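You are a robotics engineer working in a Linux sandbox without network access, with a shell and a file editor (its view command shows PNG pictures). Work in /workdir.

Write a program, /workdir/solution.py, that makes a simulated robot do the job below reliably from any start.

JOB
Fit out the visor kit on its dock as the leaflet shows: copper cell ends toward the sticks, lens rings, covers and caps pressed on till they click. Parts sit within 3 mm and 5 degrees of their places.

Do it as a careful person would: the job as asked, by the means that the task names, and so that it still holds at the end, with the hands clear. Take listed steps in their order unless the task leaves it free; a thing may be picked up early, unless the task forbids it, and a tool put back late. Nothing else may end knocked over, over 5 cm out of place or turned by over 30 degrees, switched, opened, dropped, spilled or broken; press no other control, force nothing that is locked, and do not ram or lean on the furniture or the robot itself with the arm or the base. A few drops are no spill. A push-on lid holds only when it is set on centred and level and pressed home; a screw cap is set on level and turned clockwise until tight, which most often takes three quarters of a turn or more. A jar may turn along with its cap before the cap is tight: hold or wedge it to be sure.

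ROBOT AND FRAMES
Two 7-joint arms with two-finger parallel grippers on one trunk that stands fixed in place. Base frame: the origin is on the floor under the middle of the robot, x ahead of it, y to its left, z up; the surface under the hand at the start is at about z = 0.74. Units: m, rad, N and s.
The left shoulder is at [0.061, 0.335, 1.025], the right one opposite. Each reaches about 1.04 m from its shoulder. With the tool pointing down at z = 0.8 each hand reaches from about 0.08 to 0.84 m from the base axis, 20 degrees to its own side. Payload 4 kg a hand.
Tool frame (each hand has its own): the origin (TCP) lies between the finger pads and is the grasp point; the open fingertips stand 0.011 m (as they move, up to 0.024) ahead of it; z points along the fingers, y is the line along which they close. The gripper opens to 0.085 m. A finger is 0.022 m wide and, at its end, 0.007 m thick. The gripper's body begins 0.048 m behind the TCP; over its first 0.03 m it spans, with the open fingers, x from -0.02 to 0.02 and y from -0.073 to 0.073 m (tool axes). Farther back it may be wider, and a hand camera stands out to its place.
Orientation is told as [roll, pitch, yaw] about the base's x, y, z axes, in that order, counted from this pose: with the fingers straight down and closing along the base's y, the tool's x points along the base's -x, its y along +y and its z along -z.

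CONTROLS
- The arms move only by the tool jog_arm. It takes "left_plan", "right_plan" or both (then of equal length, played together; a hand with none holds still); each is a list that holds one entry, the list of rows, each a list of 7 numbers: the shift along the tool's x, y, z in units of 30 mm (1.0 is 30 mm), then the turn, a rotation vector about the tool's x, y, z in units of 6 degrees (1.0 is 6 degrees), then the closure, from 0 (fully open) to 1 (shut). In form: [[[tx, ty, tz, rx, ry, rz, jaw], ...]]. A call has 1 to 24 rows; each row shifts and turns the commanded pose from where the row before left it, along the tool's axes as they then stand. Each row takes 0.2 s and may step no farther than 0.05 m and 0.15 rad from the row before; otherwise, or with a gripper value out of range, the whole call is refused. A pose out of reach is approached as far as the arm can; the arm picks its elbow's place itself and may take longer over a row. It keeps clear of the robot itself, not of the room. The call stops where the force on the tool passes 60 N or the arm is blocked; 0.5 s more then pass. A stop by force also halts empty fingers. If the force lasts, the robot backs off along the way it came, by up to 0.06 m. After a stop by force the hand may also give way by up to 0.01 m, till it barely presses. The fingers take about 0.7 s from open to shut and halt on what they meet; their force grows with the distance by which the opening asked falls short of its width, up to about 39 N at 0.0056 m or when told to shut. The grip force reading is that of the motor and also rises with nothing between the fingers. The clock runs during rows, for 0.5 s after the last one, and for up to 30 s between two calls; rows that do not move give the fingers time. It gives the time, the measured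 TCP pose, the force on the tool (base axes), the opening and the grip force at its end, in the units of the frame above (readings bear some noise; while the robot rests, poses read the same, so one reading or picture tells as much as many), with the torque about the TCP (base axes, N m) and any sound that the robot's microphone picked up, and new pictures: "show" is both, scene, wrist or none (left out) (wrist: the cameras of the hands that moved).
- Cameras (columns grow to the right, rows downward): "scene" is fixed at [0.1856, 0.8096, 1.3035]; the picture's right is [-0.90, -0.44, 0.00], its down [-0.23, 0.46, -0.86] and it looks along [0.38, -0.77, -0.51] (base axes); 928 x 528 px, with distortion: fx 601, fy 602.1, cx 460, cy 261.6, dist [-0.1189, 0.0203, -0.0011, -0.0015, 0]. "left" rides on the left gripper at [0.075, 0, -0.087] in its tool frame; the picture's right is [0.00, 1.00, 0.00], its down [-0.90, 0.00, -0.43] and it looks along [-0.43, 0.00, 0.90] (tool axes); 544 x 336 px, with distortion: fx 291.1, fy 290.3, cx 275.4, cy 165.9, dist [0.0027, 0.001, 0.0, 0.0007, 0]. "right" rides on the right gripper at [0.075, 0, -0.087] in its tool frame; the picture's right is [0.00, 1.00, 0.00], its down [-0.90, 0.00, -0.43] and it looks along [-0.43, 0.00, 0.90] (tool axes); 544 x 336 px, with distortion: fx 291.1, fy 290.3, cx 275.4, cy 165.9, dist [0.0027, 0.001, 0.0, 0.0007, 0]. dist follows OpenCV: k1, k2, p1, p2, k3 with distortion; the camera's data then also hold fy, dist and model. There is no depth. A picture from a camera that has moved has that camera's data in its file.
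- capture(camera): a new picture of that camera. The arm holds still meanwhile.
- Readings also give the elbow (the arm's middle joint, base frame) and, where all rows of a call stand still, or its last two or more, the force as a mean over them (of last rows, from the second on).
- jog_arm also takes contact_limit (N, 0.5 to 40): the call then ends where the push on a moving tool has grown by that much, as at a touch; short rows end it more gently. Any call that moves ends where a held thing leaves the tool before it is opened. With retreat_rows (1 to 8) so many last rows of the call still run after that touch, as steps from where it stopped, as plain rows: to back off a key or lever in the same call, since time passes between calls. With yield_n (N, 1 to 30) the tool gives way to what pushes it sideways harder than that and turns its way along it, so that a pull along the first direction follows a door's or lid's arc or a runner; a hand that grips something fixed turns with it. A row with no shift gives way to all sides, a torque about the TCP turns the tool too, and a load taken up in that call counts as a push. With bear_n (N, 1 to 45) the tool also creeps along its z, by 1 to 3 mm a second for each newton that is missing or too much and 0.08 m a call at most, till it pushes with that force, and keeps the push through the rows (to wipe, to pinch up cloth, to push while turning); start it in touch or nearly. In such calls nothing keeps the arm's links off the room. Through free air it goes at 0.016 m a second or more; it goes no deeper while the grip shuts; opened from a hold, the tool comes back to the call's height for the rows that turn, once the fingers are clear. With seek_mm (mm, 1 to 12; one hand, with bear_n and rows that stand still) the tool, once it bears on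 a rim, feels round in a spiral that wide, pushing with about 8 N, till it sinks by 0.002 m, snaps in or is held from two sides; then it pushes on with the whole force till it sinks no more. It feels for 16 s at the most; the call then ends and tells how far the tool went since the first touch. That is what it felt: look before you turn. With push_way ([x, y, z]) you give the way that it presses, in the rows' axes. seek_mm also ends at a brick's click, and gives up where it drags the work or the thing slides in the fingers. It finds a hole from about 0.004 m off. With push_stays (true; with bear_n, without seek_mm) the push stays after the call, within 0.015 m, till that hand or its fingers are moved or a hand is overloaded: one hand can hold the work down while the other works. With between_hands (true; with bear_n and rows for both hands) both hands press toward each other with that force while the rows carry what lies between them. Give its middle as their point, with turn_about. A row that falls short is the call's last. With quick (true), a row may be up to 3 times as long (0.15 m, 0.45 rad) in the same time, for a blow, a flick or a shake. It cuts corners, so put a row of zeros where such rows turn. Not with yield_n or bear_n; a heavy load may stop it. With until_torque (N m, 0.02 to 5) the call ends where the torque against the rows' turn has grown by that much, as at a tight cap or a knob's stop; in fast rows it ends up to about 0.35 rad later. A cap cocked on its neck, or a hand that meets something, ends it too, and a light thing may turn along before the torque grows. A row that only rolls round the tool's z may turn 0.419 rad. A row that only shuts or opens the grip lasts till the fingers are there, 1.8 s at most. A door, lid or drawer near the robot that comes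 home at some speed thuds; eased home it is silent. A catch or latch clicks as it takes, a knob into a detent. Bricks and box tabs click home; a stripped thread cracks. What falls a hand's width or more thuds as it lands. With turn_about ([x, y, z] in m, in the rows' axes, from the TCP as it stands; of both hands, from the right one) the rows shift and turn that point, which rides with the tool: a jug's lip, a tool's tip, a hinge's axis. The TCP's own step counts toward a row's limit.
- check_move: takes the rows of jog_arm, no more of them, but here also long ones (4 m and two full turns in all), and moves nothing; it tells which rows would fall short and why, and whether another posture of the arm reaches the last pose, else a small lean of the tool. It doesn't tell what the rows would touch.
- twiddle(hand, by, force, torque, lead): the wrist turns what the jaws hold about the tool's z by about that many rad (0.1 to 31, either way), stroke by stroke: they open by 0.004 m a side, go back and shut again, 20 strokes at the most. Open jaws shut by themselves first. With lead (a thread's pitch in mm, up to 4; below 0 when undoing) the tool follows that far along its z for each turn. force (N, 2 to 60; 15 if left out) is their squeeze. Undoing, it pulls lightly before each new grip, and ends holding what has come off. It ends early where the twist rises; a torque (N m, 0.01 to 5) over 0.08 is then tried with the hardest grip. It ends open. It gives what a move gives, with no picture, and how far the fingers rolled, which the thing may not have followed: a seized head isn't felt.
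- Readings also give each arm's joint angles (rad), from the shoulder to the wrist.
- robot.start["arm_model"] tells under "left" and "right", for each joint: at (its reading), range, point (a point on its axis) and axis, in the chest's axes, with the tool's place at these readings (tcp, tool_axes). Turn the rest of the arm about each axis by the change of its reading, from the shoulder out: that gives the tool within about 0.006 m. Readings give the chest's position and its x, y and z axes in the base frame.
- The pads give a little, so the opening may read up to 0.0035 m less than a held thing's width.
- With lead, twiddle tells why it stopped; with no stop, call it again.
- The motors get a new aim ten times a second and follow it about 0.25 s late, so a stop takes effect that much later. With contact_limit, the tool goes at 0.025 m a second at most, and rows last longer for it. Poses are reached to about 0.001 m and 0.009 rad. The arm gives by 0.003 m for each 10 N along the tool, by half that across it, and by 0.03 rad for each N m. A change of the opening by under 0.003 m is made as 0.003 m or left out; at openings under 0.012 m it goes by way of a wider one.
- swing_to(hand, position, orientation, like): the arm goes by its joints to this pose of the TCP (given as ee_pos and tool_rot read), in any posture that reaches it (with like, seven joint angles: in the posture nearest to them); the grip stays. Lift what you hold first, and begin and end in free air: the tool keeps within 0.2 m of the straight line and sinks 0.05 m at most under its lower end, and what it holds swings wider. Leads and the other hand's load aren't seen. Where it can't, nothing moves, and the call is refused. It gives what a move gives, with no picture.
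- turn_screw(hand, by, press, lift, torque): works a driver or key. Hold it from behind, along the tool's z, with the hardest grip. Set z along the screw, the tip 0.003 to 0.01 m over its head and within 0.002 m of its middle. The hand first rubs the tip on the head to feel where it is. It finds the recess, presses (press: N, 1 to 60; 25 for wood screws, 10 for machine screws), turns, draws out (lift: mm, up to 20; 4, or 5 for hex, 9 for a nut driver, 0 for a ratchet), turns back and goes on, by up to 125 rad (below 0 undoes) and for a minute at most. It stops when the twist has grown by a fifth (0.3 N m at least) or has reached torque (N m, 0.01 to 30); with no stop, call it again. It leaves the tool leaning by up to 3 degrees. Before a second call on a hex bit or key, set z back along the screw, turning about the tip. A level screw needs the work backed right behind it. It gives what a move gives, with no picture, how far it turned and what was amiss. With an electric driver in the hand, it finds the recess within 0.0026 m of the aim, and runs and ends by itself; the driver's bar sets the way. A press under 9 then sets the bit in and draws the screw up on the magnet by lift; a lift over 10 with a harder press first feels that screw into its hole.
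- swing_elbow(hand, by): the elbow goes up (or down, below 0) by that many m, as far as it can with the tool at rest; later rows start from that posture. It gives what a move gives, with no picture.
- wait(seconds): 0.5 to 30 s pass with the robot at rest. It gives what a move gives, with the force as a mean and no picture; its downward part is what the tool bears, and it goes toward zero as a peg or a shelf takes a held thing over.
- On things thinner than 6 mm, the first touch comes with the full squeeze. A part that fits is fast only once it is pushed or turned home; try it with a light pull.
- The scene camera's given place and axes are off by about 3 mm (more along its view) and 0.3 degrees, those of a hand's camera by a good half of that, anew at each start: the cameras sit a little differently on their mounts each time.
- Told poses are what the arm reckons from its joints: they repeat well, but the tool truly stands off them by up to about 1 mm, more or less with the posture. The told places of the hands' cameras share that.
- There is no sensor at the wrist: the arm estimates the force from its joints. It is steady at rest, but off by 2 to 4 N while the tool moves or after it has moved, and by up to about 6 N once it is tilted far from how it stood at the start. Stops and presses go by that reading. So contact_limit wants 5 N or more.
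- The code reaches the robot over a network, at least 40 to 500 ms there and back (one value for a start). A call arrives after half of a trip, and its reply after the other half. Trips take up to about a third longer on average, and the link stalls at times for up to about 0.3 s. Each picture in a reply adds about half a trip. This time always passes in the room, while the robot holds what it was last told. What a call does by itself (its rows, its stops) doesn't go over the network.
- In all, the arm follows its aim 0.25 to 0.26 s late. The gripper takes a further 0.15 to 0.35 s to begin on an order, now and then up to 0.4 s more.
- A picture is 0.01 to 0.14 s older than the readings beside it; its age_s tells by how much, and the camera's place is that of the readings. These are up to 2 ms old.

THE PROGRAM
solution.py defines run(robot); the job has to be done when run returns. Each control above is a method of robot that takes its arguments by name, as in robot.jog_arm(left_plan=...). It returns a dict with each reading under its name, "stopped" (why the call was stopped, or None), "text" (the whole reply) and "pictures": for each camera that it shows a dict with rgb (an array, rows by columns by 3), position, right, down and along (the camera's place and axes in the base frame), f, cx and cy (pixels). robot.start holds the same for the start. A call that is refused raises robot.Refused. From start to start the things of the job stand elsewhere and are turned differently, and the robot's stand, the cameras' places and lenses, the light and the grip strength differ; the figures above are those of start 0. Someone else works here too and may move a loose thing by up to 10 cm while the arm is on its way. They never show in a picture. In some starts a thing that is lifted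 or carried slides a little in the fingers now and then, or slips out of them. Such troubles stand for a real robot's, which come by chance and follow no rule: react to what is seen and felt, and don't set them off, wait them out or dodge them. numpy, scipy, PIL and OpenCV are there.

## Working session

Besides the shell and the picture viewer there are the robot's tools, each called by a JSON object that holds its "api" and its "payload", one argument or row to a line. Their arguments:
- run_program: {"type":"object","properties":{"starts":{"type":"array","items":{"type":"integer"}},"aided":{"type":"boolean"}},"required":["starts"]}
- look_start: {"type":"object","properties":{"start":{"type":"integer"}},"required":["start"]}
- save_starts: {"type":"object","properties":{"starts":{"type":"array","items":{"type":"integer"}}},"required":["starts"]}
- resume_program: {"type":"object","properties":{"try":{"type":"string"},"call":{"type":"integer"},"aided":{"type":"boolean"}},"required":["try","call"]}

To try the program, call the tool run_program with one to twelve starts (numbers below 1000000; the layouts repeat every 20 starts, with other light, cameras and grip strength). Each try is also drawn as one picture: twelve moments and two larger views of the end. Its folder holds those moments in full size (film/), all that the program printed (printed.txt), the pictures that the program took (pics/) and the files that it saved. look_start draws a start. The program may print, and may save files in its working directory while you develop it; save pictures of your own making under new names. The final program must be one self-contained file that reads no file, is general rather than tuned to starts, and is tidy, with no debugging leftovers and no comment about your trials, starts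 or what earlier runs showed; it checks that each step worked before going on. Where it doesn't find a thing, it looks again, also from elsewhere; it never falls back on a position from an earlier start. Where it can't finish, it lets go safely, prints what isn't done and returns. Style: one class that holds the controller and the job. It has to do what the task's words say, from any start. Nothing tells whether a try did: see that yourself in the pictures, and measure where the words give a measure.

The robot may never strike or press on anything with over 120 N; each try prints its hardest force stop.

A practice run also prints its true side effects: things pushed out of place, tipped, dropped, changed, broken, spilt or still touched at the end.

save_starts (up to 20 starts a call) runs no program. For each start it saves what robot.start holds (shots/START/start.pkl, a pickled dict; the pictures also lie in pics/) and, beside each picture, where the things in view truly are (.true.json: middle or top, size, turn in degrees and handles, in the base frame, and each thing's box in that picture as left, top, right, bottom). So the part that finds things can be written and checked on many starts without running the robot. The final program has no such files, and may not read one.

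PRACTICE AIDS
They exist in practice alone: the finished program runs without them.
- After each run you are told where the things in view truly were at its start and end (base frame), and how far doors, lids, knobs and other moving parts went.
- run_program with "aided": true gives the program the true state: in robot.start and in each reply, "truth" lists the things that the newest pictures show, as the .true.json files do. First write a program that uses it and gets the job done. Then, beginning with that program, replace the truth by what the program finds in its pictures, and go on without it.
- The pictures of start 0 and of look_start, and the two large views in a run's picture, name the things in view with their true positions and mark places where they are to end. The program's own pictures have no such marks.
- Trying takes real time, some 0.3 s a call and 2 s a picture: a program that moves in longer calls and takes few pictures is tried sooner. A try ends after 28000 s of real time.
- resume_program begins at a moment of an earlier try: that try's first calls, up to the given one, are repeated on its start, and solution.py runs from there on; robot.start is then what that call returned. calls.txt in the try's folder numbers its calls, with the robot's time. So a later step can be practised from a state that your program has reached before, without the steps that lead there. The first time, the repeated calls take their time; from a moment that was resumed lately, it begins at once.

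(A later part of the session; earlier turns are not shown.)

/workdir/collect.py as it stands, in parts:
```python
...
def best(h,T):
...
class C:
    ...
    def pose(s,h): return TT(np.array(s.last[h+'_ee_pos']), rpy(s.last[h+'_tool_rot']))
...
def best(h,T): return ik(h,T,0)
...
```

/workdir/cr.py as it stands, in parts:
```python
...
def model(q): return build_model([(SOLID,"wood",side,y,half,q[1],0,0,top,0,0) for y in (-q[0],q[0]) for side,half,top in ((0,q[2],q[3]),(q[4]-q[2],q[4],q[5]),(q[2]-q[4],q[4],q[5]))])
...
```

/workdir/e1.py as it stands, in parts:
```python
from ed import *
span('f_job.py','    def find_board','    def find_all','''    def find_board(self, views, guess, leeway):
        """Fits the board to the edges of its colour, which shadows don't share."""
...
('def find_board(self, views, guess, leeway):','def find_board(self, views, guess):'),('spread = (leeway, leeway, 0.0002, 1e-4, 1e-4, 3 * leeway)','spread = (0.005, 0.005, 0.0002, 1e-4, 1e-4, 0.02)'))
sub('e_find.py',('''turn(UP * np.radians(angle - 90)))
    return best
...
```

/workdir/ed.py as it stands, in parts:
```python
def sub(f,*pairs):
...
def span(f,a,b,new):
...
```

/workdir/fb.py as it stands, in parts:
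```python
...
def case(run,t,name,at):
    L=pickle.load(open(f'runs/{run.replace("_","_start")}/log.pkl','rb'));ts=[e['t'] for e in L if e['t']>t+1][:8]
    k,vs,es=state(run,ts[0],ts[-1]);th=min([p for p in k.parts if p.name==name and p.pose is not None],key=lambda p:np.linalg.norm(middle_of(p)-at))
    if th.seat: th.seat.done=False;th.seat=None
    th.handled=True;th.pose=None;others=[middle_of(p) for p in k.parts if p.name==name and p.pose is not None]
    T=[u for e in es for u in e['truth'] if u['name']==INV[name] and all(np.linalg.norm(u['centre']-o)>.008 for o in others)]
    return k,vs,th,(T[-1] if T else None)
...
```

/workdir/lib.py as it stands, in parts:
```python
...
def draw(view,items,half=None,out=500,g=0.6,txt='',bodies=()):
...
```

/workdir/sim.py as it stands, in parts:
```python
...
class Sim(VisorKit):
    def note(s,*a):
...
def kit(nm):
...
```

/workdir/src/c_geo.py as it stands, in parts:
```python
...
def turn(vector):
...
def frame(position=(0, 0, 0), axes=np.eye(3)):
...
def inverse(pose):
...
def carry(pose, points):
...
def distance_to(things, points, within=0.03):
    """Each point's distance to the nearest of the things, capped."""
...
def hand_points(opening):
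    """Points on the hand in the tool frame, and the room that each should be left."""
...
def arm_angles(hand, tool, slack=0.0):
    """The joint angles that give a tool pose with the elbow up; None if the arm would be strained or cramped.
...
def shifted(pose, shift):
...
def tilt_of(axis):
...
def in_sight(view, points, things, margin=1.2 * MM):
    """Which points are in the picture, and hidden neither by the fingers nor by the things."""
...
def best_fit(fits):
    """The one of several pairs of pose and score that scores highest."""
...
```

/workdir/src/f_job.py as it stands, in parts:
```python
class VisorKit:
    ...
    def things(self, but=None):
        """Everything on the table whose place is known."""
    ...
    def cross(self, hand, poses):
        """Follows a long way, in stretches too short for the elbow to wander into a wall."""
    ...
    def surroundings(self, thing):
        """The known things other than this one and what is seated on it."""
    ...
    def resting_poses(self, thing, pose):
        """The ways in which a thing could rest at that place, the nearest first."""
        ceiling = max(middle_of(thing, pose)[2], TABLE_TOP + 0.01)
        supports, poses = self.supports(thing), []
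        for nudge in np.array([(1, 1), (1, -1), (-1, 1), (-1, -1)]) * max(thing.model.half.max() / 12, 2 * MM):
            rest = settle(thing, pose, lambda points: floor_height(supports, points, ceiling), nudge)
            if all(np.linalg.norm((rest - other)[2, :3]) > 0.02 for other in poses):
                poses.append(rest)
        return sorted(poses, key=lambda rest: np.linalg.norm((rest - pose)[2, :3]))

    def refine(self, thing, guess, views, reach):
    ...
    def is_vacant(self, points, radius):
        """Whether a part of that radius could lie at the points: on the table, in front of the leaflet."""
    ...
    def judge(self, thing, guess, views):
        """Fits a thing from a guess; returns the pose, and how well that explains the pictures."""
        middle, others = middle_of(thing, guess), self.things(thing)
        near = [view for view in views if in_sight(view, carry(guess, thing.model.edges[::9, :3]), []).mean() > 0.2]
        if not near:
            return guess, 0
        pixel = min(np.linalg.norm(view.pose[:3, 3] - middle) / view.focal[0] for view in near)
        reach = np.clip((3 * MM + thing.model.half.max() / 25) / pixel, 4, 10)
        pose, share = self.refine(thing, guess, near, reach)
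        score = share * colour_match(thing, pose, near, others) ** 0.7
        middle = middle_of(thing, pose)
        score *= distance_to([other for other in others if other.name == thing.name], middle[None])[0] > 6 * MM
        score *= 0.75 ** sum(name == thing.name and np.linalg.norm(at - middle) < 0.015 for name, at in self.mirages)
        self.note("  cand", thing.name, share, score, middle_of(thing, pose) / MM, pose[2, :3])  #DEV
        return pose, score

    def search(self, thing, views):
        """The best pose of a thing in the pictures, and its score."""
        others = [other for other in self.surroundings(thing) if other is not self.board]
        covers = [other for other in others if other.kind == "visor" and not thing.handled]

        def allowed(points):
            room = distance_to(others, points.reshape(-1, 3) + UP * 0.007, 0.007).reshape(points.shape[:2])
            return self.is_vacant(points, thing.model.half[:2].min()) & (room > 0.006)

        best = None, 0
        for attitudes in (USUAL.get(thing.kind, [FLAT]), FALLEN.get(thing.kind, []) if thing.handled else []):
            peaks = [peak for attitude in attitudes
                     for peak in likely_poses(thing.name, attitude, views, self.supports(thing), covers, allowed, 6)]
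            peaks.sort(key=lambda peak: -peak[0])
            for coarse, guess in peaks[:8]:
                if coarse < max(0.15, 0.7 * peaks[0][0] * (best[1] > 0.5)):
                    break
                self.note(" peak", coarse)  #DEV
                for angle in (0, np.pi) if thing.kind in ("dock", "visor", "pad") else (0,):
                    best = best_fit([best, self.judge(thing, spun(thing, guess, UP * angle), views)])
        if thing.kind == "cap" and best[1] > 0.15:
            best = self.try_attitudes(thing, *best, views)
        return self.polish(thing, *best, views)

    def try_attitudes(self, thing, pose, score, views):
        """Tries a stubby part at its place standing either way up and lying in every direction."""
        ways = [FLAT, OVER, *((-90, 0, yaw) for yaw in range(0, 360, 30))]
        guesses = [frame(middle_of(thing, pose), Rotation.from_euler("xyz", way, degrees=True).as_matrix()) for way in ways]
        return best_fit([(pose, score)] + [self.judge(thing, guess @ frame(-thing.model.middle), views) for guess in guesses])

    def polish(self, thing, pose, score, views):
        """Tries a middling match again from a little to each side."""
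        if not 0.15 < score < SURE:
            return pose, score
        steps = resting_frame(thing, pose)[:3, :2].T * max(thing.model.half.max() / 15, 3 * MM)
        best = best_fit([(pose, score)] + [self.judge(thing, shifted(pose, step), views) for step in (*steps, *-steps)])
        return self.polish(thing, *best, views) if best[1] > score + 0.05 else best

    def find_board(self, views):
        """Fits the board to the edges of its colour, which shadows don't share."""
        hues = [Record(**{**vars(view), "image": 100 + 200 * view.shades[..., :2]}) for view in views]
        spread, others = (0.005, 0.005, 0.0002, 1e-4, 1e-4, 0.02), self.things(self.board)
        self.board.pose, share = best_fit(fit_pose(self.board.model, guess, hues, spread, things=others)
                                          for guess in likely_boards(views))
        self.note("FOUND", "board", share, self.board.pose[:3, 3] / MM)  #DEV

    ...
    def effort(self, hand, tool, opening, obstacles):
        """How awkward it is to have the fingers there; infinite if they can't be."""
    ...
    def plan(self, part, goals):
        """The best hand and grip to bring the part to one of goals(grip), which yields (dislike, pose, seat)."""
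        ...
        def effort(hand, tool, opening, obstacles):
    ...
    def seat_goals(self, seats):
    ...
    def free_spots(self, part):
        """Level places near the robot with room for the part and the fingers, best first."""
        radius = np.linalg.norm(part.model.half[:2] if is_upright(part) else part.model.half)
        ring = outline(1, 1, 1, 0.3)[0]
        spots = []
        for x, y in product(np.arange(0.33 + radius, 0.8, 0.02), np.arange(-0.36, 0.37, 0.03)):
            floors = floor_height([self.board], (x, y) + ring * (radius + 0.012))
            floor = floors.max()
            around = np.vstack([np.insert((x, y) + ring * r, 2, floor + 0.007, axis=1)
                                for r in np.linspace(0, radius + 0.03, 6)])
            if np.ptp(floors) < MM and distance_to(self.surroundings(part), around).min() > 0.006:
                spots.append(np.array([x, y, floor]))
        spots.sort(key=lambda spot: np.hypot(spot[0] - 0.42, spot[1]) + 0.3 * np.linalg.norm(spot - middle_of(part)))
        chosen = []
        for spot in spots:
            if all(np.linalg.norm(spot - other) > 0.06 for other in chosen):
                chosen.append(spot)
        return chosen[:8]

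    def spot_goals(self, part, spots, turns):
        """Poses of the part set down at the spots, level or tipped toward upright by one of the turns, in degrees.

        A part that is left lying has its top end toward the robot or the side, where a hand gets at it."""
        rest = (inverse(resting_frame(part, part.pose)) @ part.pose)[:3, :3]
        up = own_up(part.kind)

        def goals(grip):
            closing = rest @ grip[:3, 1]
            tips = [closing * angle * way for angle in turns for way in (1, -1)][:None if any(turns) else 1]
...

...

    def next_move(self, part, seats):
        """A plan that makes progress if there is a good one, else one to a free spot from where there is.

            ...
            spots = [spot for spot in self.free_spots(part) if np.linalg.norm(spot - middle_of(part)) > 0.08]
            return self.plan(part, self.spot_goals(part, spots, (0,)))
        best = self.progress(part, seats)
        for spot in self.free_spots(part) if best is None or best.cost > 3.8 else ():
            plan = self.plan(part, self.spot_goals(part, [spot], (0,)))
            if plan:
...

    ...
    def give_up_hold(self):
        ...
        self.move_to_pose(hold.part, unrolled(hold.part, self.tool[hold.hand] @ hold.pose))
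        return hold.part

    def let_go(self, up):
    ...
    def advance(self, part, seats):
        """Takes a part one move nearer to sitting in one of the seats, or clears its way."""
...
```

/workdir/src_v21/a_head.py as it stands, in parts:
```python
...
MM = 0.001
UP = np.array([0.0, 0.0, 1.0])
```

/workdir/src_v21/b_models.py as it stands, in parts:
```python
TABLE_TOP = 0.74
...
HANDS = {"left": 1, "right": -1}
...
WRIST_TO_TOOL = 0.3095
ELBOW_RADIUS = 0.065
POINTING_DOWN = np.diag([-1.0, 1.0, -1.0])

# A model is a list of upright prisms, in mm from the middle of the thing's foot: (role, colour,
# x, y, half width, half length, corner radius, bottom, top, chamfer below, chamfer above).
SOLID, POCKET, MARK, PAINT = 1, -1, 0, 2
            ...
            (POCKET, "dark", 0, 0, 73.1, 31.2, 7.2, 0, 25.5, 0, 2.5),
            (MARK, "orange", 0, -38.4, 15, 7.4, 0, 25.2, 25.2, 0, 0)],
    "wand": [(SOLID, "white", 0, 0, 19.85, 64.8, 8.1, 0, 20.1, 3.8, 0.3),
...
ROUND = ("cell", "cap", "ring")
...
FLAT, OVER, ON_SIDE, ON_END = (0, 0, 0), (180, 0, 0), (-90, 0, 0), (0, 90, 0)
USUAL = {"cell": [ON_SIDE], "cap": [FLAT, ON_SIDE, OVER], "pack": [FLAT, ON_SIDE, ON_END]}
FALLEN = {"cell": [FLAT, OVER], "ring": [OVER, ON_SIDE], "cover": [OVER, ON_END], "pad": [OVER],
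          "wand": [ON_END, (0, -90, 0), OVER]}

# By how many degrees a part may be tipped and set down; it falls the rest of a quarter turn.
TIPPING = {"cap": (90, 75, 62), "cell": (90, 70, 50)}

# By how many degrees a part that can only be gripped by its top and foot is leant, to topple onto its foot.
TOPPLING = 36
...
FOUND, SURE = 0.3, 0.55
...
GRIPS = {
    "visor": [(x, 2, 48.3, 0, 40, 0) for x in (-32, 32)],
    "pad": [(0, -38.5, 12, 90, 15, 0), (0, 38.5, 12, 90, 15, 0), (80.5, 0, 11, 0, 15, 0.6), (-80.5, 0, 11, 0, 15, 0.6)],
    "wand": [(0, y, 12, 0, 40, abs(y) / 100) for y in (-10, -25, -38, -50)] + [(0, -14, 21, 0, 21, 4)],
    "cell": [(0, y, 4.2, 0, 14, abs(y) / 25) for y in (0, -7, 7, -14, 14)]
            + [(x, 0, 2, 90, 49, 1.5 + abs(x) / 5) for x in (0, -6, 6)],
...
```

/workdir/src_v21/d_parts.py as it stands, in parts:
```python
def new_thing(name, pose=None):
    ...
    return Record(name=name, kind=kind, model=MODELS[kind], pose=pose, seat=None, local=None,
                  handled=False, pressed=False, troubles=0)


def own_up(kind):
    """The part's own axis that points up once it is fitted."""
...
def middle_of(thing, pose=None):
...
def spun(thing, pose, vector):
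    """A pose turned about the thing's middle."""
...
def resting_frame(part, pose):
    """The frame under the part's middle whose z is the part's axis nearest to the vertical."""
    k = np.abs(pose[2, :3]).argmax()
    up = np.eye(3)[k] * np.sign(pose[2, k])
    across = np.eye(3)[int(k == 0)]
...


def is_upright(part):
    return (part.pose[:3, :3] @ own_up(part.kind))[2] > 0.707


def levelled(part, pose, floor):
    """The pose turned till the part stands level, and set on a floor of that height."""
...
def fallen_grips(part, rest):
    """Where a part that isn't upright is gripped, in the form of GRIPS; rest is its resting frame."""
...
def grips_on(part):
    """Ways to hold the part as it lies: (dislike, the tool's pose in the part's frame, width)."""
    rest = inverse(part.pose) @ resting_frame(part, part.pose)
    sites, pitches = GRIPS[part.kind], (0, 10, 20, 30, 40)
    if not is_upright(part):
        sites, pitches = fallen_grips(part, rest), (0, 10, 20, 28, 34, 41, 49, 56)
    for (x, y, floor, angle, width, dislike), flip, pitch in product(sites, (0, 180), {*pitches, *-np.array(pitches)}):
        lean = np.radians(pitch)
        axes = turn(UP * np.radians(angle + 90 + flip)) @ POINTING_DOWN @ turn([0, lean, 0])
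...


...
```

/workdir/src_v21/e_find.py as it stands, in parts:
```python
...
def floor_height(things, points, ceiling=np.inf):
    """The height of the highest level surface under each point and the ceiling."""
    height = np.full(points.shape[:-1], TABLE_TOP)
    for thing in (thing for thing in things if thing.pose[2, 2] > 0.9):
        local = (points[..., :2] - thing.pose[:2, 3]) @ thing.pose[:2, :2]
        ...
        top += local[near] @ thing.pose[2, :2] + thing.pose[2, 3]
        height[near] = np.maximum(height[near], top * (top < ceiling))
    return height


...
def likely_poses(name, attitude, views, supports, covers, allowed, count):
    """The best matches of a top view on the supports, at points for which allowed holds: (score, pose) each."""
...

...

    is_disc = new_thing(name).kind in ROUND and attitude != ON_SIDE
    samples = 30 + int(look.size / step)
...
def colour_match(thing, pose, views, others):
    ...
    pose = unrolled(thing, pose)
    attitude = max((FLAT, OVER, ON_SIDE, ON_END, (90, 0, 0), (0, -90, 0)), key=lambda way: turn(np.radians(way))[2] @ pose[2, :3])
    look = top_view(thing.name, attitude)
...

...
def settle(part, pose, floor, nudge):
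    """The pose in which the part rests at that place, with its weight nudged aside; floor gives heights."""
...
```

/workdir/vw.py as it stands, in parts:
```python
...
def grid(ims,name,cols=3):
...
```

```bash
cd /workdir && grep -n "ELBOW_RADIUS =" src/*.py; python3 - <<'E'
from ed import *
sub('b_models.py',("ELBOW_RADIUS = 0.065\n","ELBOW_RADIUS = 0.065\nJOINT_LOWS = np.array([-2, -0.1, -1, 0.25, -1.9, 0.3, -2.75])\nJOINT_HIGHS = np.array([2, 2, 1, 2.38, 1.9, 1.92, 2.75])\n"))
sub('b_models.py',('''# By how many degrees a part may be tipped and set down; it falls the rest of a quarter turn.
TIPPING = {"cap": (90, 75, 62), "cell": (90, 70, 50)}
''','''# By how many degrees a part may be tipped and set down; it falls the rest of a quarter turn.
# The tall pack would topple onward from all but the first two.
TIPPING = (90, 82, 72, 62, 45)
'''),('''          "wand": [ON_END, (0, -90, 0), OVER]}
''','''          "wand": [ON_END, (0, -90, 0), OVER]}
LEANING = [(50, 0, 0), (-50, 0, 0), (0, 50, 0), (0, -50, 0), (130, 0, 0), (-130, 0, 0)]
'''))
sub('d_parts.py',('''        sites, pitches = fallen_grips(part, rest), (0, 10, 20, 28, 34, 41, 49, 56)
''','''        by_wall = sites if part.kind == "pad" and rest[2, 2] < -0.5 else []
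        sites, pitches = [*by_wall, *fallen_grips(part, rest)], (0, 10, 20, 28, 34, 41, 49, 56)
'''))
sub('e_find.py',('''    """The height of the highest level surface under each point and the ceiling."""
    height = np.full(points.shape[:-1], TABLE_TOP)
''','''    """The height of the highest level surface under each point and under the ceiling there."""
    height, ceiling = np.full(points.shape[:-1], TABLE_TOP), np.broadcast_to(ceiling, points.shape[:-1])
'''),("top * (top < ceiling))","top * (top < ceiling[near]))"),
("is_disc = new_thing(name).kind in ROUND and attitude != ON_SIDE","is_disc = new_thing(name).kind in ROUND and attitude in (FLAT, OVER)"))
sub('f_job.py',('''        ceiling = max(middle_of(thing, pose)[2], TABLE_TOP + 0.01)
        supports, poses = self.supports(thing), []
''','''        supports, poses = self.supports(thing), []

        def floor(points):
            ceiling = np.maximum(points[:, 2] + 5 * MM, max(middle_of(thing, pose)[2], TABLE_TOP + 0.01))
            return floor_height(supports, points, ceiling)

'''),("settle(thing, pose, lambda points: floor_height(supports, points, ceiling), nudge)","settle(thing, pose, floor, nudge)"),
('''        score *= 0.75 ** sum(''','''        fixed = [other for other in self.surroundings(thing) if other.seat or other is self.dock]
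        score *= max(1 - 5 * np.mean(distance_to(fixed, carry(pose, thing.model.edges[:, :3])) < -4 * MM), 0)
        score *= 0.75 ** sum('''),
('''        best = None, 0
        for attitudes in (USUAL.get(thing.kind, [FLAT]), FALLEN.get(thing.kind, []) if thing.handled else []):
''','''        best, usual = (None, 0), USUAL.get(thing.kind, [FLAT])
        for attitudes in (usual, FALLEN.get(thing.kind, []), LEANING) if thing.handled else (usual,):
            if attitudes is LEANING and best[1] > SURE:
                break
'''))
span('f_job.py','    def spot_goals(','    def next_move(','''    def spot_goals(self, part, spots, turns=()):
        """Poses of the part set down at the spots, as it lies or tipped toward upright by one of the turns.

        A part that is left lying has its top end toward the robot or the side, where a hand gets at it."""
        rest = (inverse(resting_frame(part, part.pose)) @ part.pose)[:3, :3]
        up, points = own_up(part.kind), part.model.edges[:, :3] - part.model.middle

        def tips(closing):
            if not turns:
                return [np.zeros(3)]
            if abs(closing @ rest @ up) > 0.5:
                return [np.cross(rest @ up, UP) * TOPPLING]
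            balance = np.degrees(np.arctan2((points @ rest.T @ np.cross(closing, UP)).max(), (points @ rest[2]).max()))
            return [closing * angle * way for angle in turns if angle > balance + 7 for way in (1, -1)]

        def goals(grip):
            for tip in tips(rest @ grip[:3, 1]):
                angle, axes = np.linalg.norm(tip), turn(np.radians(tip)) @ rest
                if angle and (axes @ up)[2] < (rest @ up)[2] + 0.45:
                    continue
                for (rank, spot), yaw in product(enumerate(spots), np.arange(12) * np.pi / 6):
                    goal = frame(spot - UP * (points @ axes[2]).min(), turn(UP * yaw) @ axes) @ frame(-part.model.middle)
                    toward = goal[0, :3] @ up
                    if angle or abs((axes @ up)[2]) > 0.5 or -0.8 < toward < -0.2:
                        yield 0.1 * rank + round(90 - angle) % 90 / 25 + max(toward, 0), goal, None
        return goals

    def progress(self, part, seats):
        """The best plan that seats the part or, if it isn't upright, tips it toward that."""
        if is_upright(part):
            return self.plan(part, self.seat_goals(seats))
        turns = TIPPING[:2] if part.kind == "pack" else TIPPING
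        return self.plan(part, self.spot_goals(part, self.free_spots(part), turns))

''')
sub('f_job.py',("self.spot_goals(part, spots, (0,))","self.spot_goals(part, spots)"),("self.spot_goals(part, [spot], (0,))","self.spot_goals(part, [spot])"))
E
bash both.sh fb.py
```

```text
src/b_models.py:7:ELBOW_RADIUS = 0.065
022_81:366 pad 0.56 err 1 tilt 0/0 10s 
022_81:934 pack 0.95 err 1 tilt 0/0 3s 
022_86:152 blue ring 0.78 err 1 tilt 180/180 3s 
022_89:236 pad 0.46 err 1 tilt 166/166 23s 
022_93:156 blue ring 0.59 err 1 tilt 0/0 3s 
022_93:555 wand 0.62 err 1 tilt 0/0 4s 
022_93:1093 cap 0.58 err 2 tilt 0/0 8s 
022_81:603 cell 0.52 err 1 tilt 0/16 17s 
022_84:337 blue ring 0.61 err 1 tilt 180/180 3s 
022_89:209 red ring 0.34 err 7 tilt 3/2 16s BAD
022_91:288 pad 0.18 err 9 tilt 141/60 26s BAD
022_93:334 red ring 0.78 err 1 tilt 0/0 3s 
022_93:770 cell 0.72 err 1 tilt 0/50 5s 
022_93:1232 pack 0.69 err 2 tilt 90/90 11s 
```

```bash
cd /workdir && VERB=1 python3 fb.py 022_91:288 | grep -v refine | cut -c1-110 | tail -32; VERB=1 python3 fb.py 022_89:209 | grep  cand | cut -c1-110 | sort -k5 -n -r | head -4
```

```text
 peak 0.47
  cand pad 0.15 0.1 [550.4   16.24 830.14] [ 0.03 -0.28 -0.96]
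  cand pad 0.15 0.09 [550.4   16.24 830.14] [-0.03  0.28 -0.96]
 peak 0.59
  cand pad 0.18 0.14 [549.05  42.14 825.09] [ 0.28 -0.55 -0.79]
  cand pad 0.19 0.14 [548.99  45.91 828.65] [-0.34  0.51 -0.79]
 peak 0.57
  cand pad 0.13 0.08 [538.34  98.83 807.89] [ 0.   -0.59 -0.81]
  cand pad 0.14 0.09 [540.05 100.46 808.93] [-0.01  0.57 -0.82]
 peak 0.57
  cand pad 0.18 0.14 [549.97  35.82 829.11] [ 0.33 -0.56 -0.76]
  cand pad 0.19 0.13 [549.93  35.63 825.55] [-0.27  0.57 -0.77]
 peak 0.55
  cand pad 0.17 0.11 [533.53  89.69 807.97] [ 0.   -0.59 -0.81]
  cand pad 0.17 0.1 [535.14  89.72 814.82] [-0.17  0.47 -0.87]
 peak 0.53
  cand pad 0.17 0.12 [569.1  144.73 808.5 ] [-0.08  0.54 -0.84]
  cand pad 0.16 0.1 [569.74 146.3  810.37] [ 0.17 -0.41 -0.89]
 peak 0.53
  cand pad 0.15 0.08 [535.19  -0.63 816.77] [-0.13 -0.59 -0.8 ]
  cand pad 0.16 0.08 [534.32  -1.12 816.53] [ 0.14  0.57 -0.81]
 peak 0.52
  cand pad 0.17 0.08 [533.26 -38.44 815.74] [-0.16 -0.5  -0.85]
  cand pad 0.17 0.09 [533.37 -38.15 815.59] [ 0.16  0.5  -0.85]
 peak 0.52
  cand pad 0.17 0.11 [555.22 -59.58 819.79] [-0.35 -0.2  -0.91]
  cand pad 0.17 0.1 [555.7  -61.22 820.  ] [ 0.38  0.13 -0.91]
  cand pad 0.26 0.11 [660.34 -40.8  794.64] [-0.   -0.91 -0.41]
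  cand pad 0.22 0.11 [657.05 -48.99 794.07] [0.07 0.78 0.62]
  cand pad 0.32 0.13 [662.27 -54.   795.78] [ 0.03 -0.89 -0.46]
  cand pad 0.35 0.15 [668.87 -49.45 794.37] [ 0.01 -0.87 -0.49]
022_91:288 pad 0.18 err 9 tilt 141/60 29s BAD
  cand red ring 0.43 0.34 [514.73 -20.45 824.51] [-0.04 -0.01  1.  ]
  cand red ring 0.42 0.33 [514.84 -20.43 824.53] [-0.04 -0.01  1.  ]
  cand red ring 0.41 0.33 [514.79 -20.31 824.48] [-0.04 -0.01  1.  ]
  cand red ring 0.42 0.32 [514.81 -20.42 824.53] [-0.04 -0.01  1.  ]
```

```bash
cd /workdir && python3 - <<'E'
from ed import *
span('f_job.py','    def search(','    def try_attitudes(','''    def search(self, thing, views):
        """The best pose of a thing in the pictures, and its score."""
        best = self.search_as(thing, views, USUAL.get(thing.kind, [FLAT]))
        if thing.handled:
            best = self.search_as(thing, views, FALLEN.get(thing.kind, []), best)
        if thing.left_at is not None and best[1] < SURE:
            best = self.search_as(thing, views, LEANING, best, lambda points: np.linalg.norm(points - thing.left_at, axis=-1) < 0.08)
        if thing.kind == "cap" and best[1] > 0.15:
            best = self.try_attitudes(thing, *best, views)
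        return self.polish(thing, *best, views)

    def search_as(self, thing, views, attitudes, best=(None, 0), within=lambda points: True):
        """Tries to better a pair of pose and score with the thing lying in one of the attitudes."""
        others = [other for other in self.surroundings(thing) if other is not self.board]
        covers = [other for other in others if other.kind == "visor" and not thing.handled]

        def allowed(points):
            room = distance_to(others, points.reshape(-1, 3) + UP * 0.007, 0.007).reshape(points.shape[:2])
            return self.is_vacant(points, thing.model.half[:2].min()) & (room > 0.006) & within(points[..., :2])

        peaks = [peak for attitude in attitudes
                 for peak in likely_poses(thing.name, attitude, views, self.supports(thing), covers, allowed, 6)]
        peaks.sort(key=lambda peak: -peak[0])
        for coarse, guess in peaks[:8]:
            if coarse < max(0.15, 0.7 * peaks[0][0] * (best[1] > 0.5)):
                break
            self.note(" peak", coarse)  #DEV
            for angle in (0, np.pi) if thing.kind in ("dock", "visor", "pad") else (0,):
                best = best_fit([best, self.judge(thing, spun(thing, guess, UP * angle), views)])
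        return best

''')
sub('d_parts.py',("handled=False, pressed=False, troubles=0)","handled=False, pressed=False, left_at=None, troubles=0)")) if 'handled=False' in open('src/d_parts.py').read() else sub('c_geo.py',("handled=False, pressed=False, troubles=0)","handled=False, pressed=False, left_at=None, troubles=0)"))
sub('f_job.py',('''        return hold.part
''','''        hold.part.left_at = middle_of(hold.part)[:2]
        return hold.part
'''))
s=open('fb.py').read().replace("th.handled=True;th.pose=None;","th.handled=True;th.left_at=middle_of(th)[:2];th.pose=None;");open('fb.py','w').write(s)
E
VERB=1 python3 fb.py 022_91:288 | grep -v refine | cut -c1-110 | tail -26
```

```text
 peak 0.52
  cand pad 0.17 0.08 [533.09   0.97 812.4 ] [-0.05  0.63  0.77]
  cand pad 0.15 0.07 [535.19  -0.63 816.77] [ 0.13  0.59 -0.8 ]
 peak 0.52
  cand pad 0.17 0.11 [555.22 -59.58 819.79] [-0.35 -0.2  -0.91]
  cand pad 0.17 0.1 [555.7  -61.22 820.  ] [ 0.38  0.13 -0.91]
 peak 0.5
  cand pad 0.17 0.12 [574.87 -85.59 809.38] [ 0.01 -0.64 -0.77]
  cand pad 0.18 0.13 [576.21 -84.43 808.29] [-0.02  0.61 -0.79]
 peak 0.49
  cand pad 0.14 0.11 [549.7  -50.76 815.06] [-0.23 -0.52 -0.82]
  cand pad 0.15 0.1 [547.85 -51.04 813.39] [ 0.14  0.59 -0.8 ]
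 peak 0.48
  cand pad 0.38 0.17 [674.51 -50.21 791.55] [ 0.   -0.8  -0.59]
  cand pad 0.31 0.16 [668.58 -51.55 793.03] [-0.04  0.77 -0.64]
 peak 0.48
  cand pad 0.19 0.07 [550.58  32.33 829.28] [-0.19 -0.39  0.9 ]
  cand pad 0.19 0.08 [551.12  32.32 829.18] [0.17 0.4  0.9 ]
 peak 0.47
  cand pad 0.16 0.06 [550.76 -69.25 817.31] [-0.38  0.08  0.92]
  cand pad 0.18 0.06 [551.39 -68.47 817.81] [ 0.39 -0.05  0.92]
  cand pad 0.26 0.11 [660.34 -40.8  794.64] [-0.   -0.91 -0.41]
  cand pad 0.22 0.11 [657.05 -48.99 794.07] [0.07 0.78 0.62]
  cand pad 0.32 0.13 [662.27 -54.   795.78] [ 0.03 -0.89 -0.46]
  cand pad 0.35 0.15 [668.87 -49.45 794.37] [ 0.01 -0.87 -0.49]
022_91:288 pad 0.18 err 9 tilt 141/60 27s BAD
```

```bash
cd /workdir && cat > t.py <<'E'
from fb import *
k,vs,th,T=case('022_91',288,'pad',np.array([.71,-.07,.85]));print(T['centre'],T['yaw'],T['tilt'])
for a in (-60,-50,-40,-70):
  for d in ((0,0,0),(5,0,0),(-5,0,0),(0,6,0),(0,0,6)):
    g=frame(np.array(T['centre'])+np.array(d)*MM,turn(UP*np.radians(-91))@turn([np.radians(a),0,0]))@frame(-th.model.middle)
    p,s=k.judge(th,g,vs);print(a,d,'%.2f'%s,end='; ')
  print()
al=lambda p:k.is_vacant(p,.04)
for at in [(-30,0,0),(-45,0,0),(-60,0,0),(-75,0,0)]:
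    P=likely_poses('pad',at,vs,k.supports(th),[],al,30)
    print(at,[(i,round(s,2),(middle_of(th,p)*1000).round()) for i,(s,p) in enumerate(P) if np.linalg.norm(middle_of(th,p)[:2]-T['centre'][:2])<.025],round(P[0][0],2))
E
python3 t.py
```

```text
[0.67, -0.05, 0.791] -91.0 60
-60 (0, 0, 0) 0.29; -60 (5, 0, 0) 0.29; -60 (-5, 0, 0) 0.27; -60 (0, 6, 0) 0.29; -60 (0, 0, 6) 0.30; 
-50 (0, 0, 0) 0.30; -50 (5, 0, 0) 0.21; -50 (-5, 0, 0) 0.31; -50 (0, 6, 0) 0.29; -50 (0, 0, 6) 0.29; 
-40 (0, 0, 0) 0.29; -40 (5, 0, 0) 0.21; -40 (-5, 0, 0) 0.20; -40 (0, 6, 0) 0.29; -40 (0, 0, 6) 0.29; 
-70 (0, 0, 0) 0.29; -70 (5, 0, 0) 0.11; -70 (-5, 0, 0) 0.22; -70 (0, 6, 0) 0.29; -70 (0, 0, 6) 0.30; 
(-30, 0, 0) [(2, np.float64(0.43), array([660., -50., 783.]))] 0.45
(-45, 0, 0) [(0, np.float64(0.49), array([670., -50., 790.]))] 0.49
(-60, 0, 0) [(4, np.float64(0.43), array([680., -60., 795.]))] 0.5
(-75, 0, 0) [] 0.61
```

```bash
cd /workdir && python3 - <<'E'
from ed import *
sub('b_models.py',("LEANING = [(50, 0, 0), (-50, 0, 0), (0, 50, 0), (0, -50, 0), (130, 0, 0), (-130, 0, 0)]\n",
"LEANING = [tuple(np.multiply(axis, angle)) for axis in ((1, 0, 0), (0, 1, 0)) for angle in (45, -45, 135, -135)]\nATTITUDES = [FLAT, OVER, ON_SIDE, ON_END, (90, 0, 0), (0, -90, 0), *LEANING]\n"))
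sub('e_find.py',("max((FLAT, OVER, ON_SIDE, ON_END, (90, 0, 0), (0, -90, 0)), key=","max(ATTITUDES, key="))
E
cat > t.py <<'E'
from fb import *
k,vs,th,T=case('022_91',288,'pad',np.array([.71,-.07,.85]));det.VERB=1
g=frame(np.array(T['centre']),turn(UP*np.radians(-91))@turn([np.radians(-60),0,0]))@frame(-th.model.middle)
p,s=k.judge(th,g,vs)
print([np.round(r[2,:3],2) for r in k.resting_poses(th,p)],middle_of(th,k.resting_poses(th,p)[0])*1000)
grid([draw(v,[(th.model,p)],out=400,half=110,bodies=k.things(th)) for v in vs if in_sight(v,np.array([T['centre']]),[]).all()][:4],'v/a.png',4)
E
python3 t.py
```

```text
   refine pad 0.64 [np.float32(0.54), np.float32(0.33), np.float32(0.54)] 3.77 [-3.11 -0.42  0.68]
  cand pad 0.54 0.38 [673.12 -50.66 790.9 ] [ 0.   -0.82  0.57]
[array([-0.  , -0.82,  0.57])] [673.12 -50.66 790.57]
```

View /workdir/v/a.png

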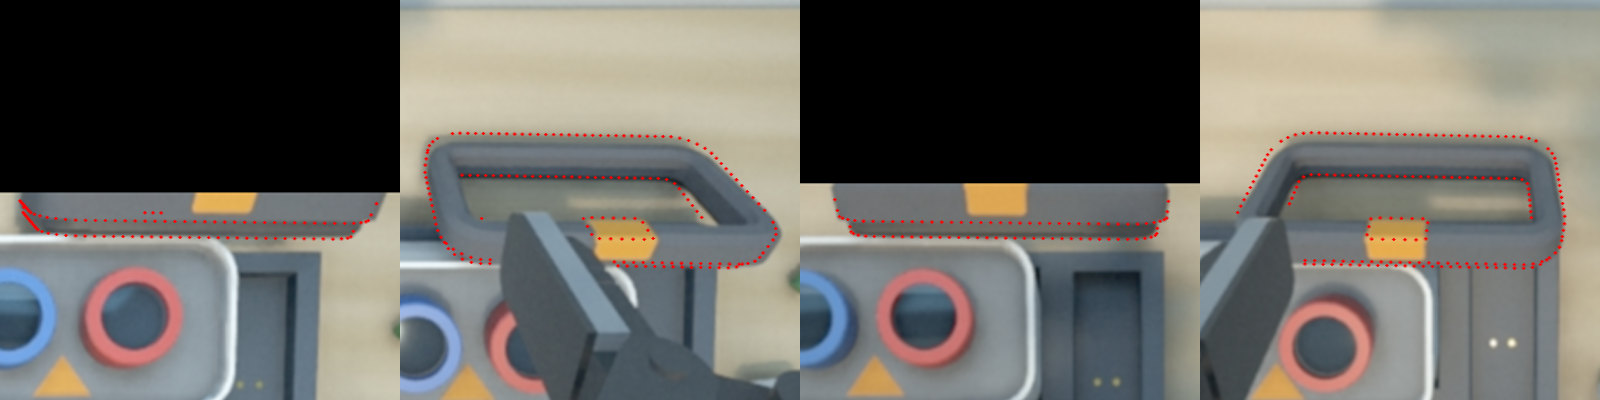

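```bash
cd /workdir && python3 - <<'E'
from ed import *
sub('b_models.py',('''(MARK, "orange", 0, -38.4, 15, 7.4, 0, 25.2, 25.2, 0, 0)],''','''(MARK, "orange", 0, -38.4, 15, 7.4, 0, 25.2, 25.2, 0, 0),
            (PAINT, "orange", 0, -45, 14, 1, 0, 12, 24, 0, 0)],'''))
span('f_job.py','    def search(','    def try_attitudes(','''    def search(self, thing, views):
        """The best pose of a thing in the pictures, and its score."""
        best = self.search_as(thing, views, USUAL.get(thing.kind, [FLAT]), 8, (None, 0))
        if thing.handled:
            best = self.search_as(thing, views, FALLEN.get(thing.kind, []), 8, best)
            for attitude in LEANING if best[1] < SURE and thing.kind != "cap" else ():
                best = self.search_as(thing, views, [attitude], 3, best)
        if thing.kind == "cap" and best[1] > 0.15:
            best = self.try_attitudes(thing, *best, views)
        return self.polish(thing, *best, views)

    def search_as(self, thing, views, attitudes, tries, best):
        """Tries to better a pair of pose and score with the thing lying in one of the attitudes."""
        others = [other for other in self.surroundings(thing) if other is not self.board]
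        covers = [other for other in others if other.kind == "visor" and not thing.handled]

        def allowed(points):
            room = distance_to(others, points.reshape(-1, 3) + UP * 0.007, 0.007).reshape(points.shape[:2])
            return self.is_vacant(points, thing.model.half[:2].min()) & (room > 0.006)

        peaks = [peak for attitude in attitudes
                 for peak in likely_poses(thing.name, attitude, views, self.supports(thing), covers, allowed, 6)]
        peaks.sort(key=lambda peak: -peak[0])
        for coarse, guess in peaks[:tries]:
            if coarse < max(0.15, 0.7 * peaks[0][0] * (best[1] > 0.5)):
                break
            self.note(" peak", coarse)  #DEV
            for angle in (0, np.pi) if thing.kind in ("dock", "visor", "pad") else (0,):
                best = best_fit([best, self.judge(thing, spun(thing, guess, guess[:3, 2] * angle), views)])
        return best

''')
sub('c_geo.py',(" left_at=None,","")) if 'left_at' in open('src/c_geo.py').read() else sub('d_parts.py',(" left_at=None,",""))
sub('f_job.py',('''        hold.part.left_at = middle_of(hold.part)[:2]
''',''))
E
grep -n "allowed\b" src/e_find.py | head -3; bash both.sh fb.py
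```

```text
107:def likely_poses(name, attitude, views, supports, covers, allowed, count):
108:    """The best matches of a top view on the supports, at points for which allowed holds: (score, pose) each."""
119:    rows, columns = np.nonzero(promising & allowed(grid))
022_81:366 pad 0.56 err 1 tilt 0/0 8s 
022_81:934 pack 0.95 err 1 tilt 0/0 3s 
022_86:152 blue ring 0.78 err 1 tilt 180/180 3s 
022_89:236 pad 0.46 err 1 tilt 166/166 41s 
022_93:156 blue ring 0.59 err 1 tilt 0/0 3s 
022_93:555 wand 0.62 err 1 tilt 0/0 5s 
022_93:1093 cap 0.58 err 2 tilt 0/0 8s 
022_81:603 cell 0.52 err 1 tilt 0/16 26s 
022_84:337 blue ring 0.61 err 1 tilt 180/180 4s 
022_89:209 red ring 0.33 err 7 tilt 3/2 25s BAD
022_91:288 pad 0.25 err 6 tilt 120/60 44s BAD
022_93:334 red ring 0.78 err 1 tilt 0/0 3s 
022_93:770 cell 0.72 err 1 tilt 0/50 5s 
022_93:1232 pack 0.69 err 2 tilt 90/90 19s 
```

```bash
cd /workdir && python3 - <<'E'
from ed import *
span('f_job.py','    def try_attitudes(','    def polish(','''    def try_attitudes(self, thing, pose, score, views):
        """Tries a part at its place turned round each of its axes, the stubby cap in every way that it can lie."""
        ways = [pose[:3, :3] @ turn(axis * np.pi) for axis in np.eye(3)]
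        if thing.kind == "cap":
            angles = [FLAT, OVER, *((-90, 0, yaw) for yaw in range(0, 360, 30))]
            ways = Rotation.from_euler("xyz", angles, degrees=True).as_matrix()
        guesses = [frame(middle_of(thing, pose), way) @ frame(-thing.model.middle) for way in ways]
        return best_fit([(pose, score)] + [self.judge(thing, guess, views) for guess in guesses])

''')
sub('f_job.py',('''        if thing.kind == "cap" and best[1] > 0.15:
''','''        if (thing.handled or thing.kind == "cap") and best[1] > 0.15:
'''))
E
bash both.sh fb.py; cat > t.py <<'E'
"""plans from fallen attitudes"""
from sim import *
import io,contextlib
CASES=[('blue ring',OVER),('blue ring',ON_SIDE),('pad',OVER),('pad',ON_SIDE),('cover',OVER),('cover',ON_END),('cover',ON_SIDE),('wand',OVER),('wand',ON_END),('cell',FLAT),('visor',ON_SIDE),('visor',OVER),('pack',OVER)]
for i,(name,att) in enumerate(CASES):
    if i%2!=int(sys.argv[1]): continue
    k=kit('008_start1');t0=time.time()
    for s in k.seats:
        if s.name==name: break
        p=[p for p in k.parts if p.name==s.name and not p.seat][0];p.seat=s;s.done=True;p.local=s.poses[0];p.pose=s.host.pose@p.local
    p=[p for p in k.parts if p.name==name][0];p.handled=True
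    p.pose=k.resting_poses(p,frame(middle_of(p),turn(UP*0.7*(p.model.half.max()<.06))@(p.pose[:3,:3] if name!='cell' else np.eye(3))@turn(np.radians(att)))@frame(-p.model.middle)@frame()) [0] if 0 else levelled(p,frame(middle_of(p),(p.pose[:3,:3] if name!='cell' else np.eye(3))@turn(np.radians(att)))@frame(-p.model.middle),.749)
    try:
        for n in range(5):
            k.advance(p,[s for s in k.seats if s.name==name and not s.done])
            if p.seat: break
            p.pose=levelled(p,p.pose if tilt_of(resting_frame(p,p.pose)[:3,2])<.2 else frame(middle_of(p))@frame(-p.model.middle) if name!='cell' else p.pose,floor_height([k.board],middle_of(p)[None])[0]);k.out.append('up%.1f'%(p.pose[2,:3]@own_up(p.kind)))
    except RuntimeError as e: k.out.append('!'+str(e))
    print(name,att,round(time.time()-t0),bool(p.seat),'; '.join(k.out),flush=True)
E
cp t.py fp.py; bash both.sh fp.py
```

```text
022_81:366 pad 0.56 err 1 tilt 0/0 10s 
022_81:934 pack 0.95 err 1 tilt 0/0 4s 
022_86:152 blue ring 0.78 err 1 tilt 180/180 4s 
022_89:236 pad 0.46 err 1 tilt 166/166 39s 
022_93:156 blue ring 0.59 err 1 tilt 0/0 4s 
022_93:555 wand 0.62 err 1 tilt 0/0 6s 
022_93:1093 cap 0.58 err 2 tilt 0/0 7s 
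022_81:603 cell 0.52 err 1 tilt 0/16 26s 
022_84:337 blue ring 0.61 err 1 tilt 180/180 5s 
022_89:209 red ring 0.34 err 7 tilt 3/2 25s BAD
022_91:288 pad 0.25 err 6 tilt 120/60 47s BAD
022_93:334 red ring 0.78 err 1 tilt 0/0 4s 
022_93:770 cell 0.72 err 1 tilt 0/50 6s 
022_93:1232 pack 0.68 err 2 tilt 90/90 19s 
blue ring (180, 0, 0) 18 True blue ring* r 2.7 41/40; up-0.0; blue ring* r 3.1 49/22; up1.0
pad (180, 0, 0) 0 False !no grip on the pad
cover (180, 0, 0) 10 True cover* r 2.8 34/55; up0.0; cover* r 2.9 33/27; up1.0
cover (-90, 0, 0) 3 True cover* r 3.3 20/51; up1.0
wand (0, 90, 0) 5 True wand* r 5.5 0/35; up1.0
visor (-90, 0, 0) 1 False !no grip on the visor
pack (180, 0, 0) 8 True pack* r 2.7 41/40; up0.0; pack* l 2.6 33/55; up1.0
blue ring (-90, 0, 0) 6 True blue ring* r 2.8 49/23; up1.0
pad (-90, 0, 0) 0 False !no grip on the pad
cover (0, 90, 0) 3 True cover* r 3.1 20/25; up1.0
wand (180, 0, 0) 9 True wand* r 0.4 0/0; up1.0
cell (0, 0, 0) 13 True cell* l 3.4 41/31; up1.0
visor (180, 0, 0) 0 False !no grip on the visor
```

```bash
cd /workdir && python3 - <<'E'
from ed import *
span('f_job.py','    def try_attitudes(','    def find_board(','''    def try_attitudes(self, thing, pose, score, views):
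        """Tries a stubby part at its place standing either way up and lying in every direction."""
        angles = [FLAT, OVER, *((-90, 0, yaw) for yaw in range(0, 360, 30))]
        ways = Rotation.from_euler("xyz", angles, degrees=True).as_matrix()
        guesses = [frame(middle_of(thing, pose), way) @ frame(-thing.model.middle) for way in ways]
        return best_fit([(pose, score)] + [self.judge(thing, guess, views) for guess in guesses])

    def polish(self, thing, pose, score, views):
        """Tries a middling match again from a little to each side and, if the thing may have fallen, turned over."""
        if not 0.15 < score < SURE:
            return pose, score
        steps = resting_frame(thing, pose)[:3, :2].T * max(thing.model.half.max() / 15, 3 * MM)
        guesses = [shifted(pose, step) for step in (*steps, *-steps)]
        guesses += [spun(thing, pose, axis * np.pi) for axis in pose[:3, :3].T if thing.handled]
        best = best_fit([(pose, score)] + [self.judge(thing, guess, views) for guess in guesses])
        return self.polish(thing, *best, views) if best[1] > score + 0.03 else best

''')
sub('f_job.py',('''        if (thing.handled or thing.kind == "cap") and best[1] > 0.15:
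''','''        if thing.kind == "cap" and best[1] > 0.15:
'''),('''        if is_upright(part):
            return self.plan(part, self.seat_goals(seats))''','''        if is_upright(part) or part.kind == "pad":
            return self.plan(part, self.seat_goals(seats))'''))
sub('d_parts.py',('''    if not is_upright(part):
        by_wall = sites if part.kind == "pad" and rest[2, 2] < -0.5 else []
        sites, pitches = [*by_wall, *fallen_grips(part, rest)], (0, 10, 20, 28, 34, 41, 49, 56)
''','''    if part.kind == "pad":
        rest = np.eye(4)
    elif not is_upright(part):
        sites, pitches = fallen_grips(part, rest), (0, 10, 20, 28, 34, 41, 49, 56)
'''),('''    """Ways to hold the part as it lies: (dislike, the tool's pose in the part's frame, width)."""''','''    """Ways to hold the part as it lies: (dislike, the tool's pose in the part's frame, width).

    The pad is taken by its wall however it leans."""'''))
E
cat > t.py <<'E'
from fb import *
k,vs,th,T=case('022_91',288,'pad',np.array([.71,-.07,.85]));det.VERB=0
p,s=k.search(th,vs);print(s,middle_of(th,p),p[2,:3]);th.pose=p
P=k.next_move(th,[s for s in k.seats if s.name=='pad']);print(P and (P.cost,P.hand,P.gap,P.grip[:3,3],np.degrees(tilt_of(-(th.pose@P.grip)[:3,2])),np.degrees(tilt_of(-(P.goal@P.grip)[:3,2]))))
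E
python3 t.py
```

```text
0.3721590919755214 [ 0.67 -0.05  0.79] [ 0.   -0.82  0.57]
None
```

```bash
cd /workdir && python3 - <<'E'
from ed import *
sub('d_parts.py',('''    if part.kind == "pad":
        rest = np.eye(4)
    elif not is_upright(part):
''','''    if not is_upright(part):
'''),('''    """Ways to hold the part as it lies: (dislike, the tool's pose in the part's frame, width).

    The pad is taken by its wall however it leans."""''','''    """Ways to hold the part as it lies: (dislike, the tool's pose in the part's frame, width)."""'''),
('''    """The frame under the part's middle whose z is the part's axis nearest to the vertical."""
    k = np.abs(pose[2, :3]).argmax()
''','''    """The frame under the part's middle whose z is its axis nearest to the vertical; the pad only ever lies flat."""
    k = 2 if part.kind == "pad" else np.abs(pose[2, :3]).argmax()
'''),('''    return (part.pose[:3, :3] @ own_up(part.kind))[2] > 0.707
''','''    return resting_frame(part, part.pose)[:3, 2] @ part.pose[:3, :3] @ own_up(part.kind) > 0.5
'''))
sub('f_job.py',('''        if is_upright(part) or part.kind == "pad":''','''        if is_upright(part):'''),
('''        """Level places near the robot with room for the part and the fingers, best first."""
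        radius = np.linalg.norm(part.model.half[:2] if is_upright(part) else part.model.half)
''','''        """Level places near the robot with room for the fingers and the part, or a large part's middle; best first."""
        radius = min(np.linalg.norm(part.model.half[:2] if is_upright(part) else part.model.half), 0.055)
'''),('''    def spot_goals(''','''    def has_room(self, part, pose):
        """Whether the whole part would lie on level ground there, clear of everything else."""
        points = carry(pose, part.model.edges[::4, :3])
        others = [other for other in self.surroundings(part) if other is not self.board]
        is_level = np.ptp(floor_height([self.board], points)) < MM and points[:, 0].min() > 0.32
        return is_level and distance_to(others, points).min() > 0.012

    def spot_goals('''),
('''                    if angle or abs((axes @ up)[2]) > 0.5 or -0.8 < toward < -0.2:
''','''                    is_handy = angle or abs((axes @ up)[2]) > 0.5 or -0.8 < toward < -0.2
                    if is_handy and (part.model.half.max() < 0.05 or self.has_room(part, goal)):
'''))
E
time python3 t.py
```

```text
0.3724097349599478 [ 0.67 -0.05  0.79] [ 0.   -0.82  0.57]
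None
real	0m54.616s
user	0m54.271s
sys	0m0.399s
```

```bash
cd /workdir && cat > t.py <<'E'
from fb import *
k,vs,th,T=case('022_91',288,'pad',np.array([.71,-.07,.85]));det.VERB=0
th.pose=frame(np.array(T['centre']),turn(UP*np.radians(-91))@turn([np.radians(-57),0,0]))@frame(-th.model.middle)
S=k.free_spots(th);print(np.array(S))
around=[*k.room,*k.surroundings(th)]
for dis,g,w in grips_on(th):
    tool=th.pose@g
    for h in HANDS:
        e=k.effort(h,tool,w+.008,[th,*around])
        pts,m=hand_points(round(w+.008,3));room=(distance_to([th,*around],carry(tool,pts),.012)-m).min()
        if tilt_of(-tool[:3,2])<1.05 and abs(g[0,3])>.05 and (h=='right' or e<9): print(h,g[:3,3]*1000,'lean %.0f'%np.degrees(tilt_of(-tool[:3,2])),'%.1f'%e,arm_angles(h,tool) is not None,arm_angles(h,shifted(tool,UP*.12)) is not None,'%.1f'%(room*1000))
E
python3 t.py
```

```text
[[ 0.39  0.    0.74]
 [ 0.39 -0.06  0.74]
 [ 0.39  0.06  0.74]
 [ 0.39  0.12  0.74]
 [ 0.39  0.18  0.74]
 [ 0.39  0.24  0.74]
 [ 0.39 -0.33  0.74]]
right [80.5   0.   35.77] lean 57 inf False False -45.4
right [80.5  -6.89 36.12] lean 27 inf False False 3.6
right [80.5  -4.71 36.63] lean 37 inf False False 2.7
right [80.5  -2.39 36.51] lean 47 inf False False -20.3
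right [80.5  -8.85 35.  ] lean 17 inf False False 3.1
right [80.5   0.   35.77] lean 57 inf False False -45.4
right [80.5  -8.85 35.  ] lean 17 inf False False 3.1
right [80.5  -2.39 36.51] lean 47 inf False False -20.3
right [80.5  -4.71 36.63] lean 37 inf False False 0.5
right [80.5  -6.89 36.12] lean 27 inf False False 3.5
right [-80.5    0.    35.77] lean 57 inf False False -44.8
right [-80.5   -6.89  36.12] lean 27 inf False False 3.6
right [-80.5   -4.71  36.63] lean 37 inf False False 2.7
right [-80.5   -2.39  36.51] lean 47 inf False False -22.7
right [-80.5   -8.85  35.  ] lean 17 inf False False 3.1
right [-80.5    0.    35.77] lean 57 inf False False -44.8
right [-80.5   -8.85  35.  ] lean 17 inf False False 3.1
right [-80.5   -2.39  36.51] lean 47 inf False False -22.7
right [-80.5   -4.71  36.63] lean 37 inf False False -1.9
right [-80.5   -6.89  36.12] lean 27 inf False False 3.5
```

```bash
cd /workdir && python3 - <<'E'
from ed import *
sub('d_parts.py',('''    sites, pitches = GRIPS[part.kind], (0, 10, 20, 30, 40)
    if not is_upright(part):
        sites, pitches = fallen_grips(part, rest), (0, 10, 20, 28, 34, 41, 49, 56)
''','''    sites = GRIPS[part.kind] if is_upright(part) else fallen_grips(part, rest)
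    is_level = part.pose[2, :3] @ own_up(part.kind) > 0.9
    pitches = (0, 10, 20, 30, 40) if is_level else (0, 10, 20, 28, 34, 41, 49, 56)
'''))
E
cat > t.py <<'E'
from fb import *
k,vs,th,T=case('022_91',288,'pad',np.array([.71,-.07,.85]));det.VERB=0
th.pose=frame(np.array(T['centre']),turn(UP*np.radians(-91))@turn([np.radians(-57),0,0]))@frame(-th.model.middle)
t0=time.time();P=k.next_move(th,[s for s in k.seats if s.name=='pad']);print(time.time()-t0,P and (P.cost,P.hand,P.gap,P.grip[:3,3],P.goal[:3,3],np.degrees(tilt_of(-(th.pose@P.grip)[:3,2])),np.degrees(tilt_of(-(P.goal@P.grip)[:3,2]))))
E
python3 t.py; sed -i "s/('pad',ON_SIDE),//; s/,('visor',ON_SIDE),('visor',OVER)//" fp.py;  bash both.sh sim.py
```

```text
1.1307437419891357 None
07 16 34 cap* r 3.3 34/28; cap* r 3.7 20/24 
08  0 10  
08 10 27 cap* r 4.5 28/17; cap* r 3.5 19/25 
08 15 10  
08 19 8  
08  3 10  
08  6 8  
12 12 10 cover* l 1.8 4/19 
12 14 11 cell r 4.3 10/11 
12 17 9 cell* l 2.0 22/40 
12  7 9  
07  5 65 cap* r 7.2 10/35; cap* r 3.5 27/17; cap* r 3.5 19/25; pack* r 1.0 8/0; pack* r 2.7 33/56 
08  1 8  
08 12 11 cover* l 1.8 4/19 
08 18 22 cell* r 0.1 0/0; cap* r 4.2 19/24 
08  2 9  
08  4 8  
08  8 36 pack* r 0.8 9/9; pack* r 2.7 33/55 
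12 13 8  
12 15 9  
12  2 8  
12  9 9  
```

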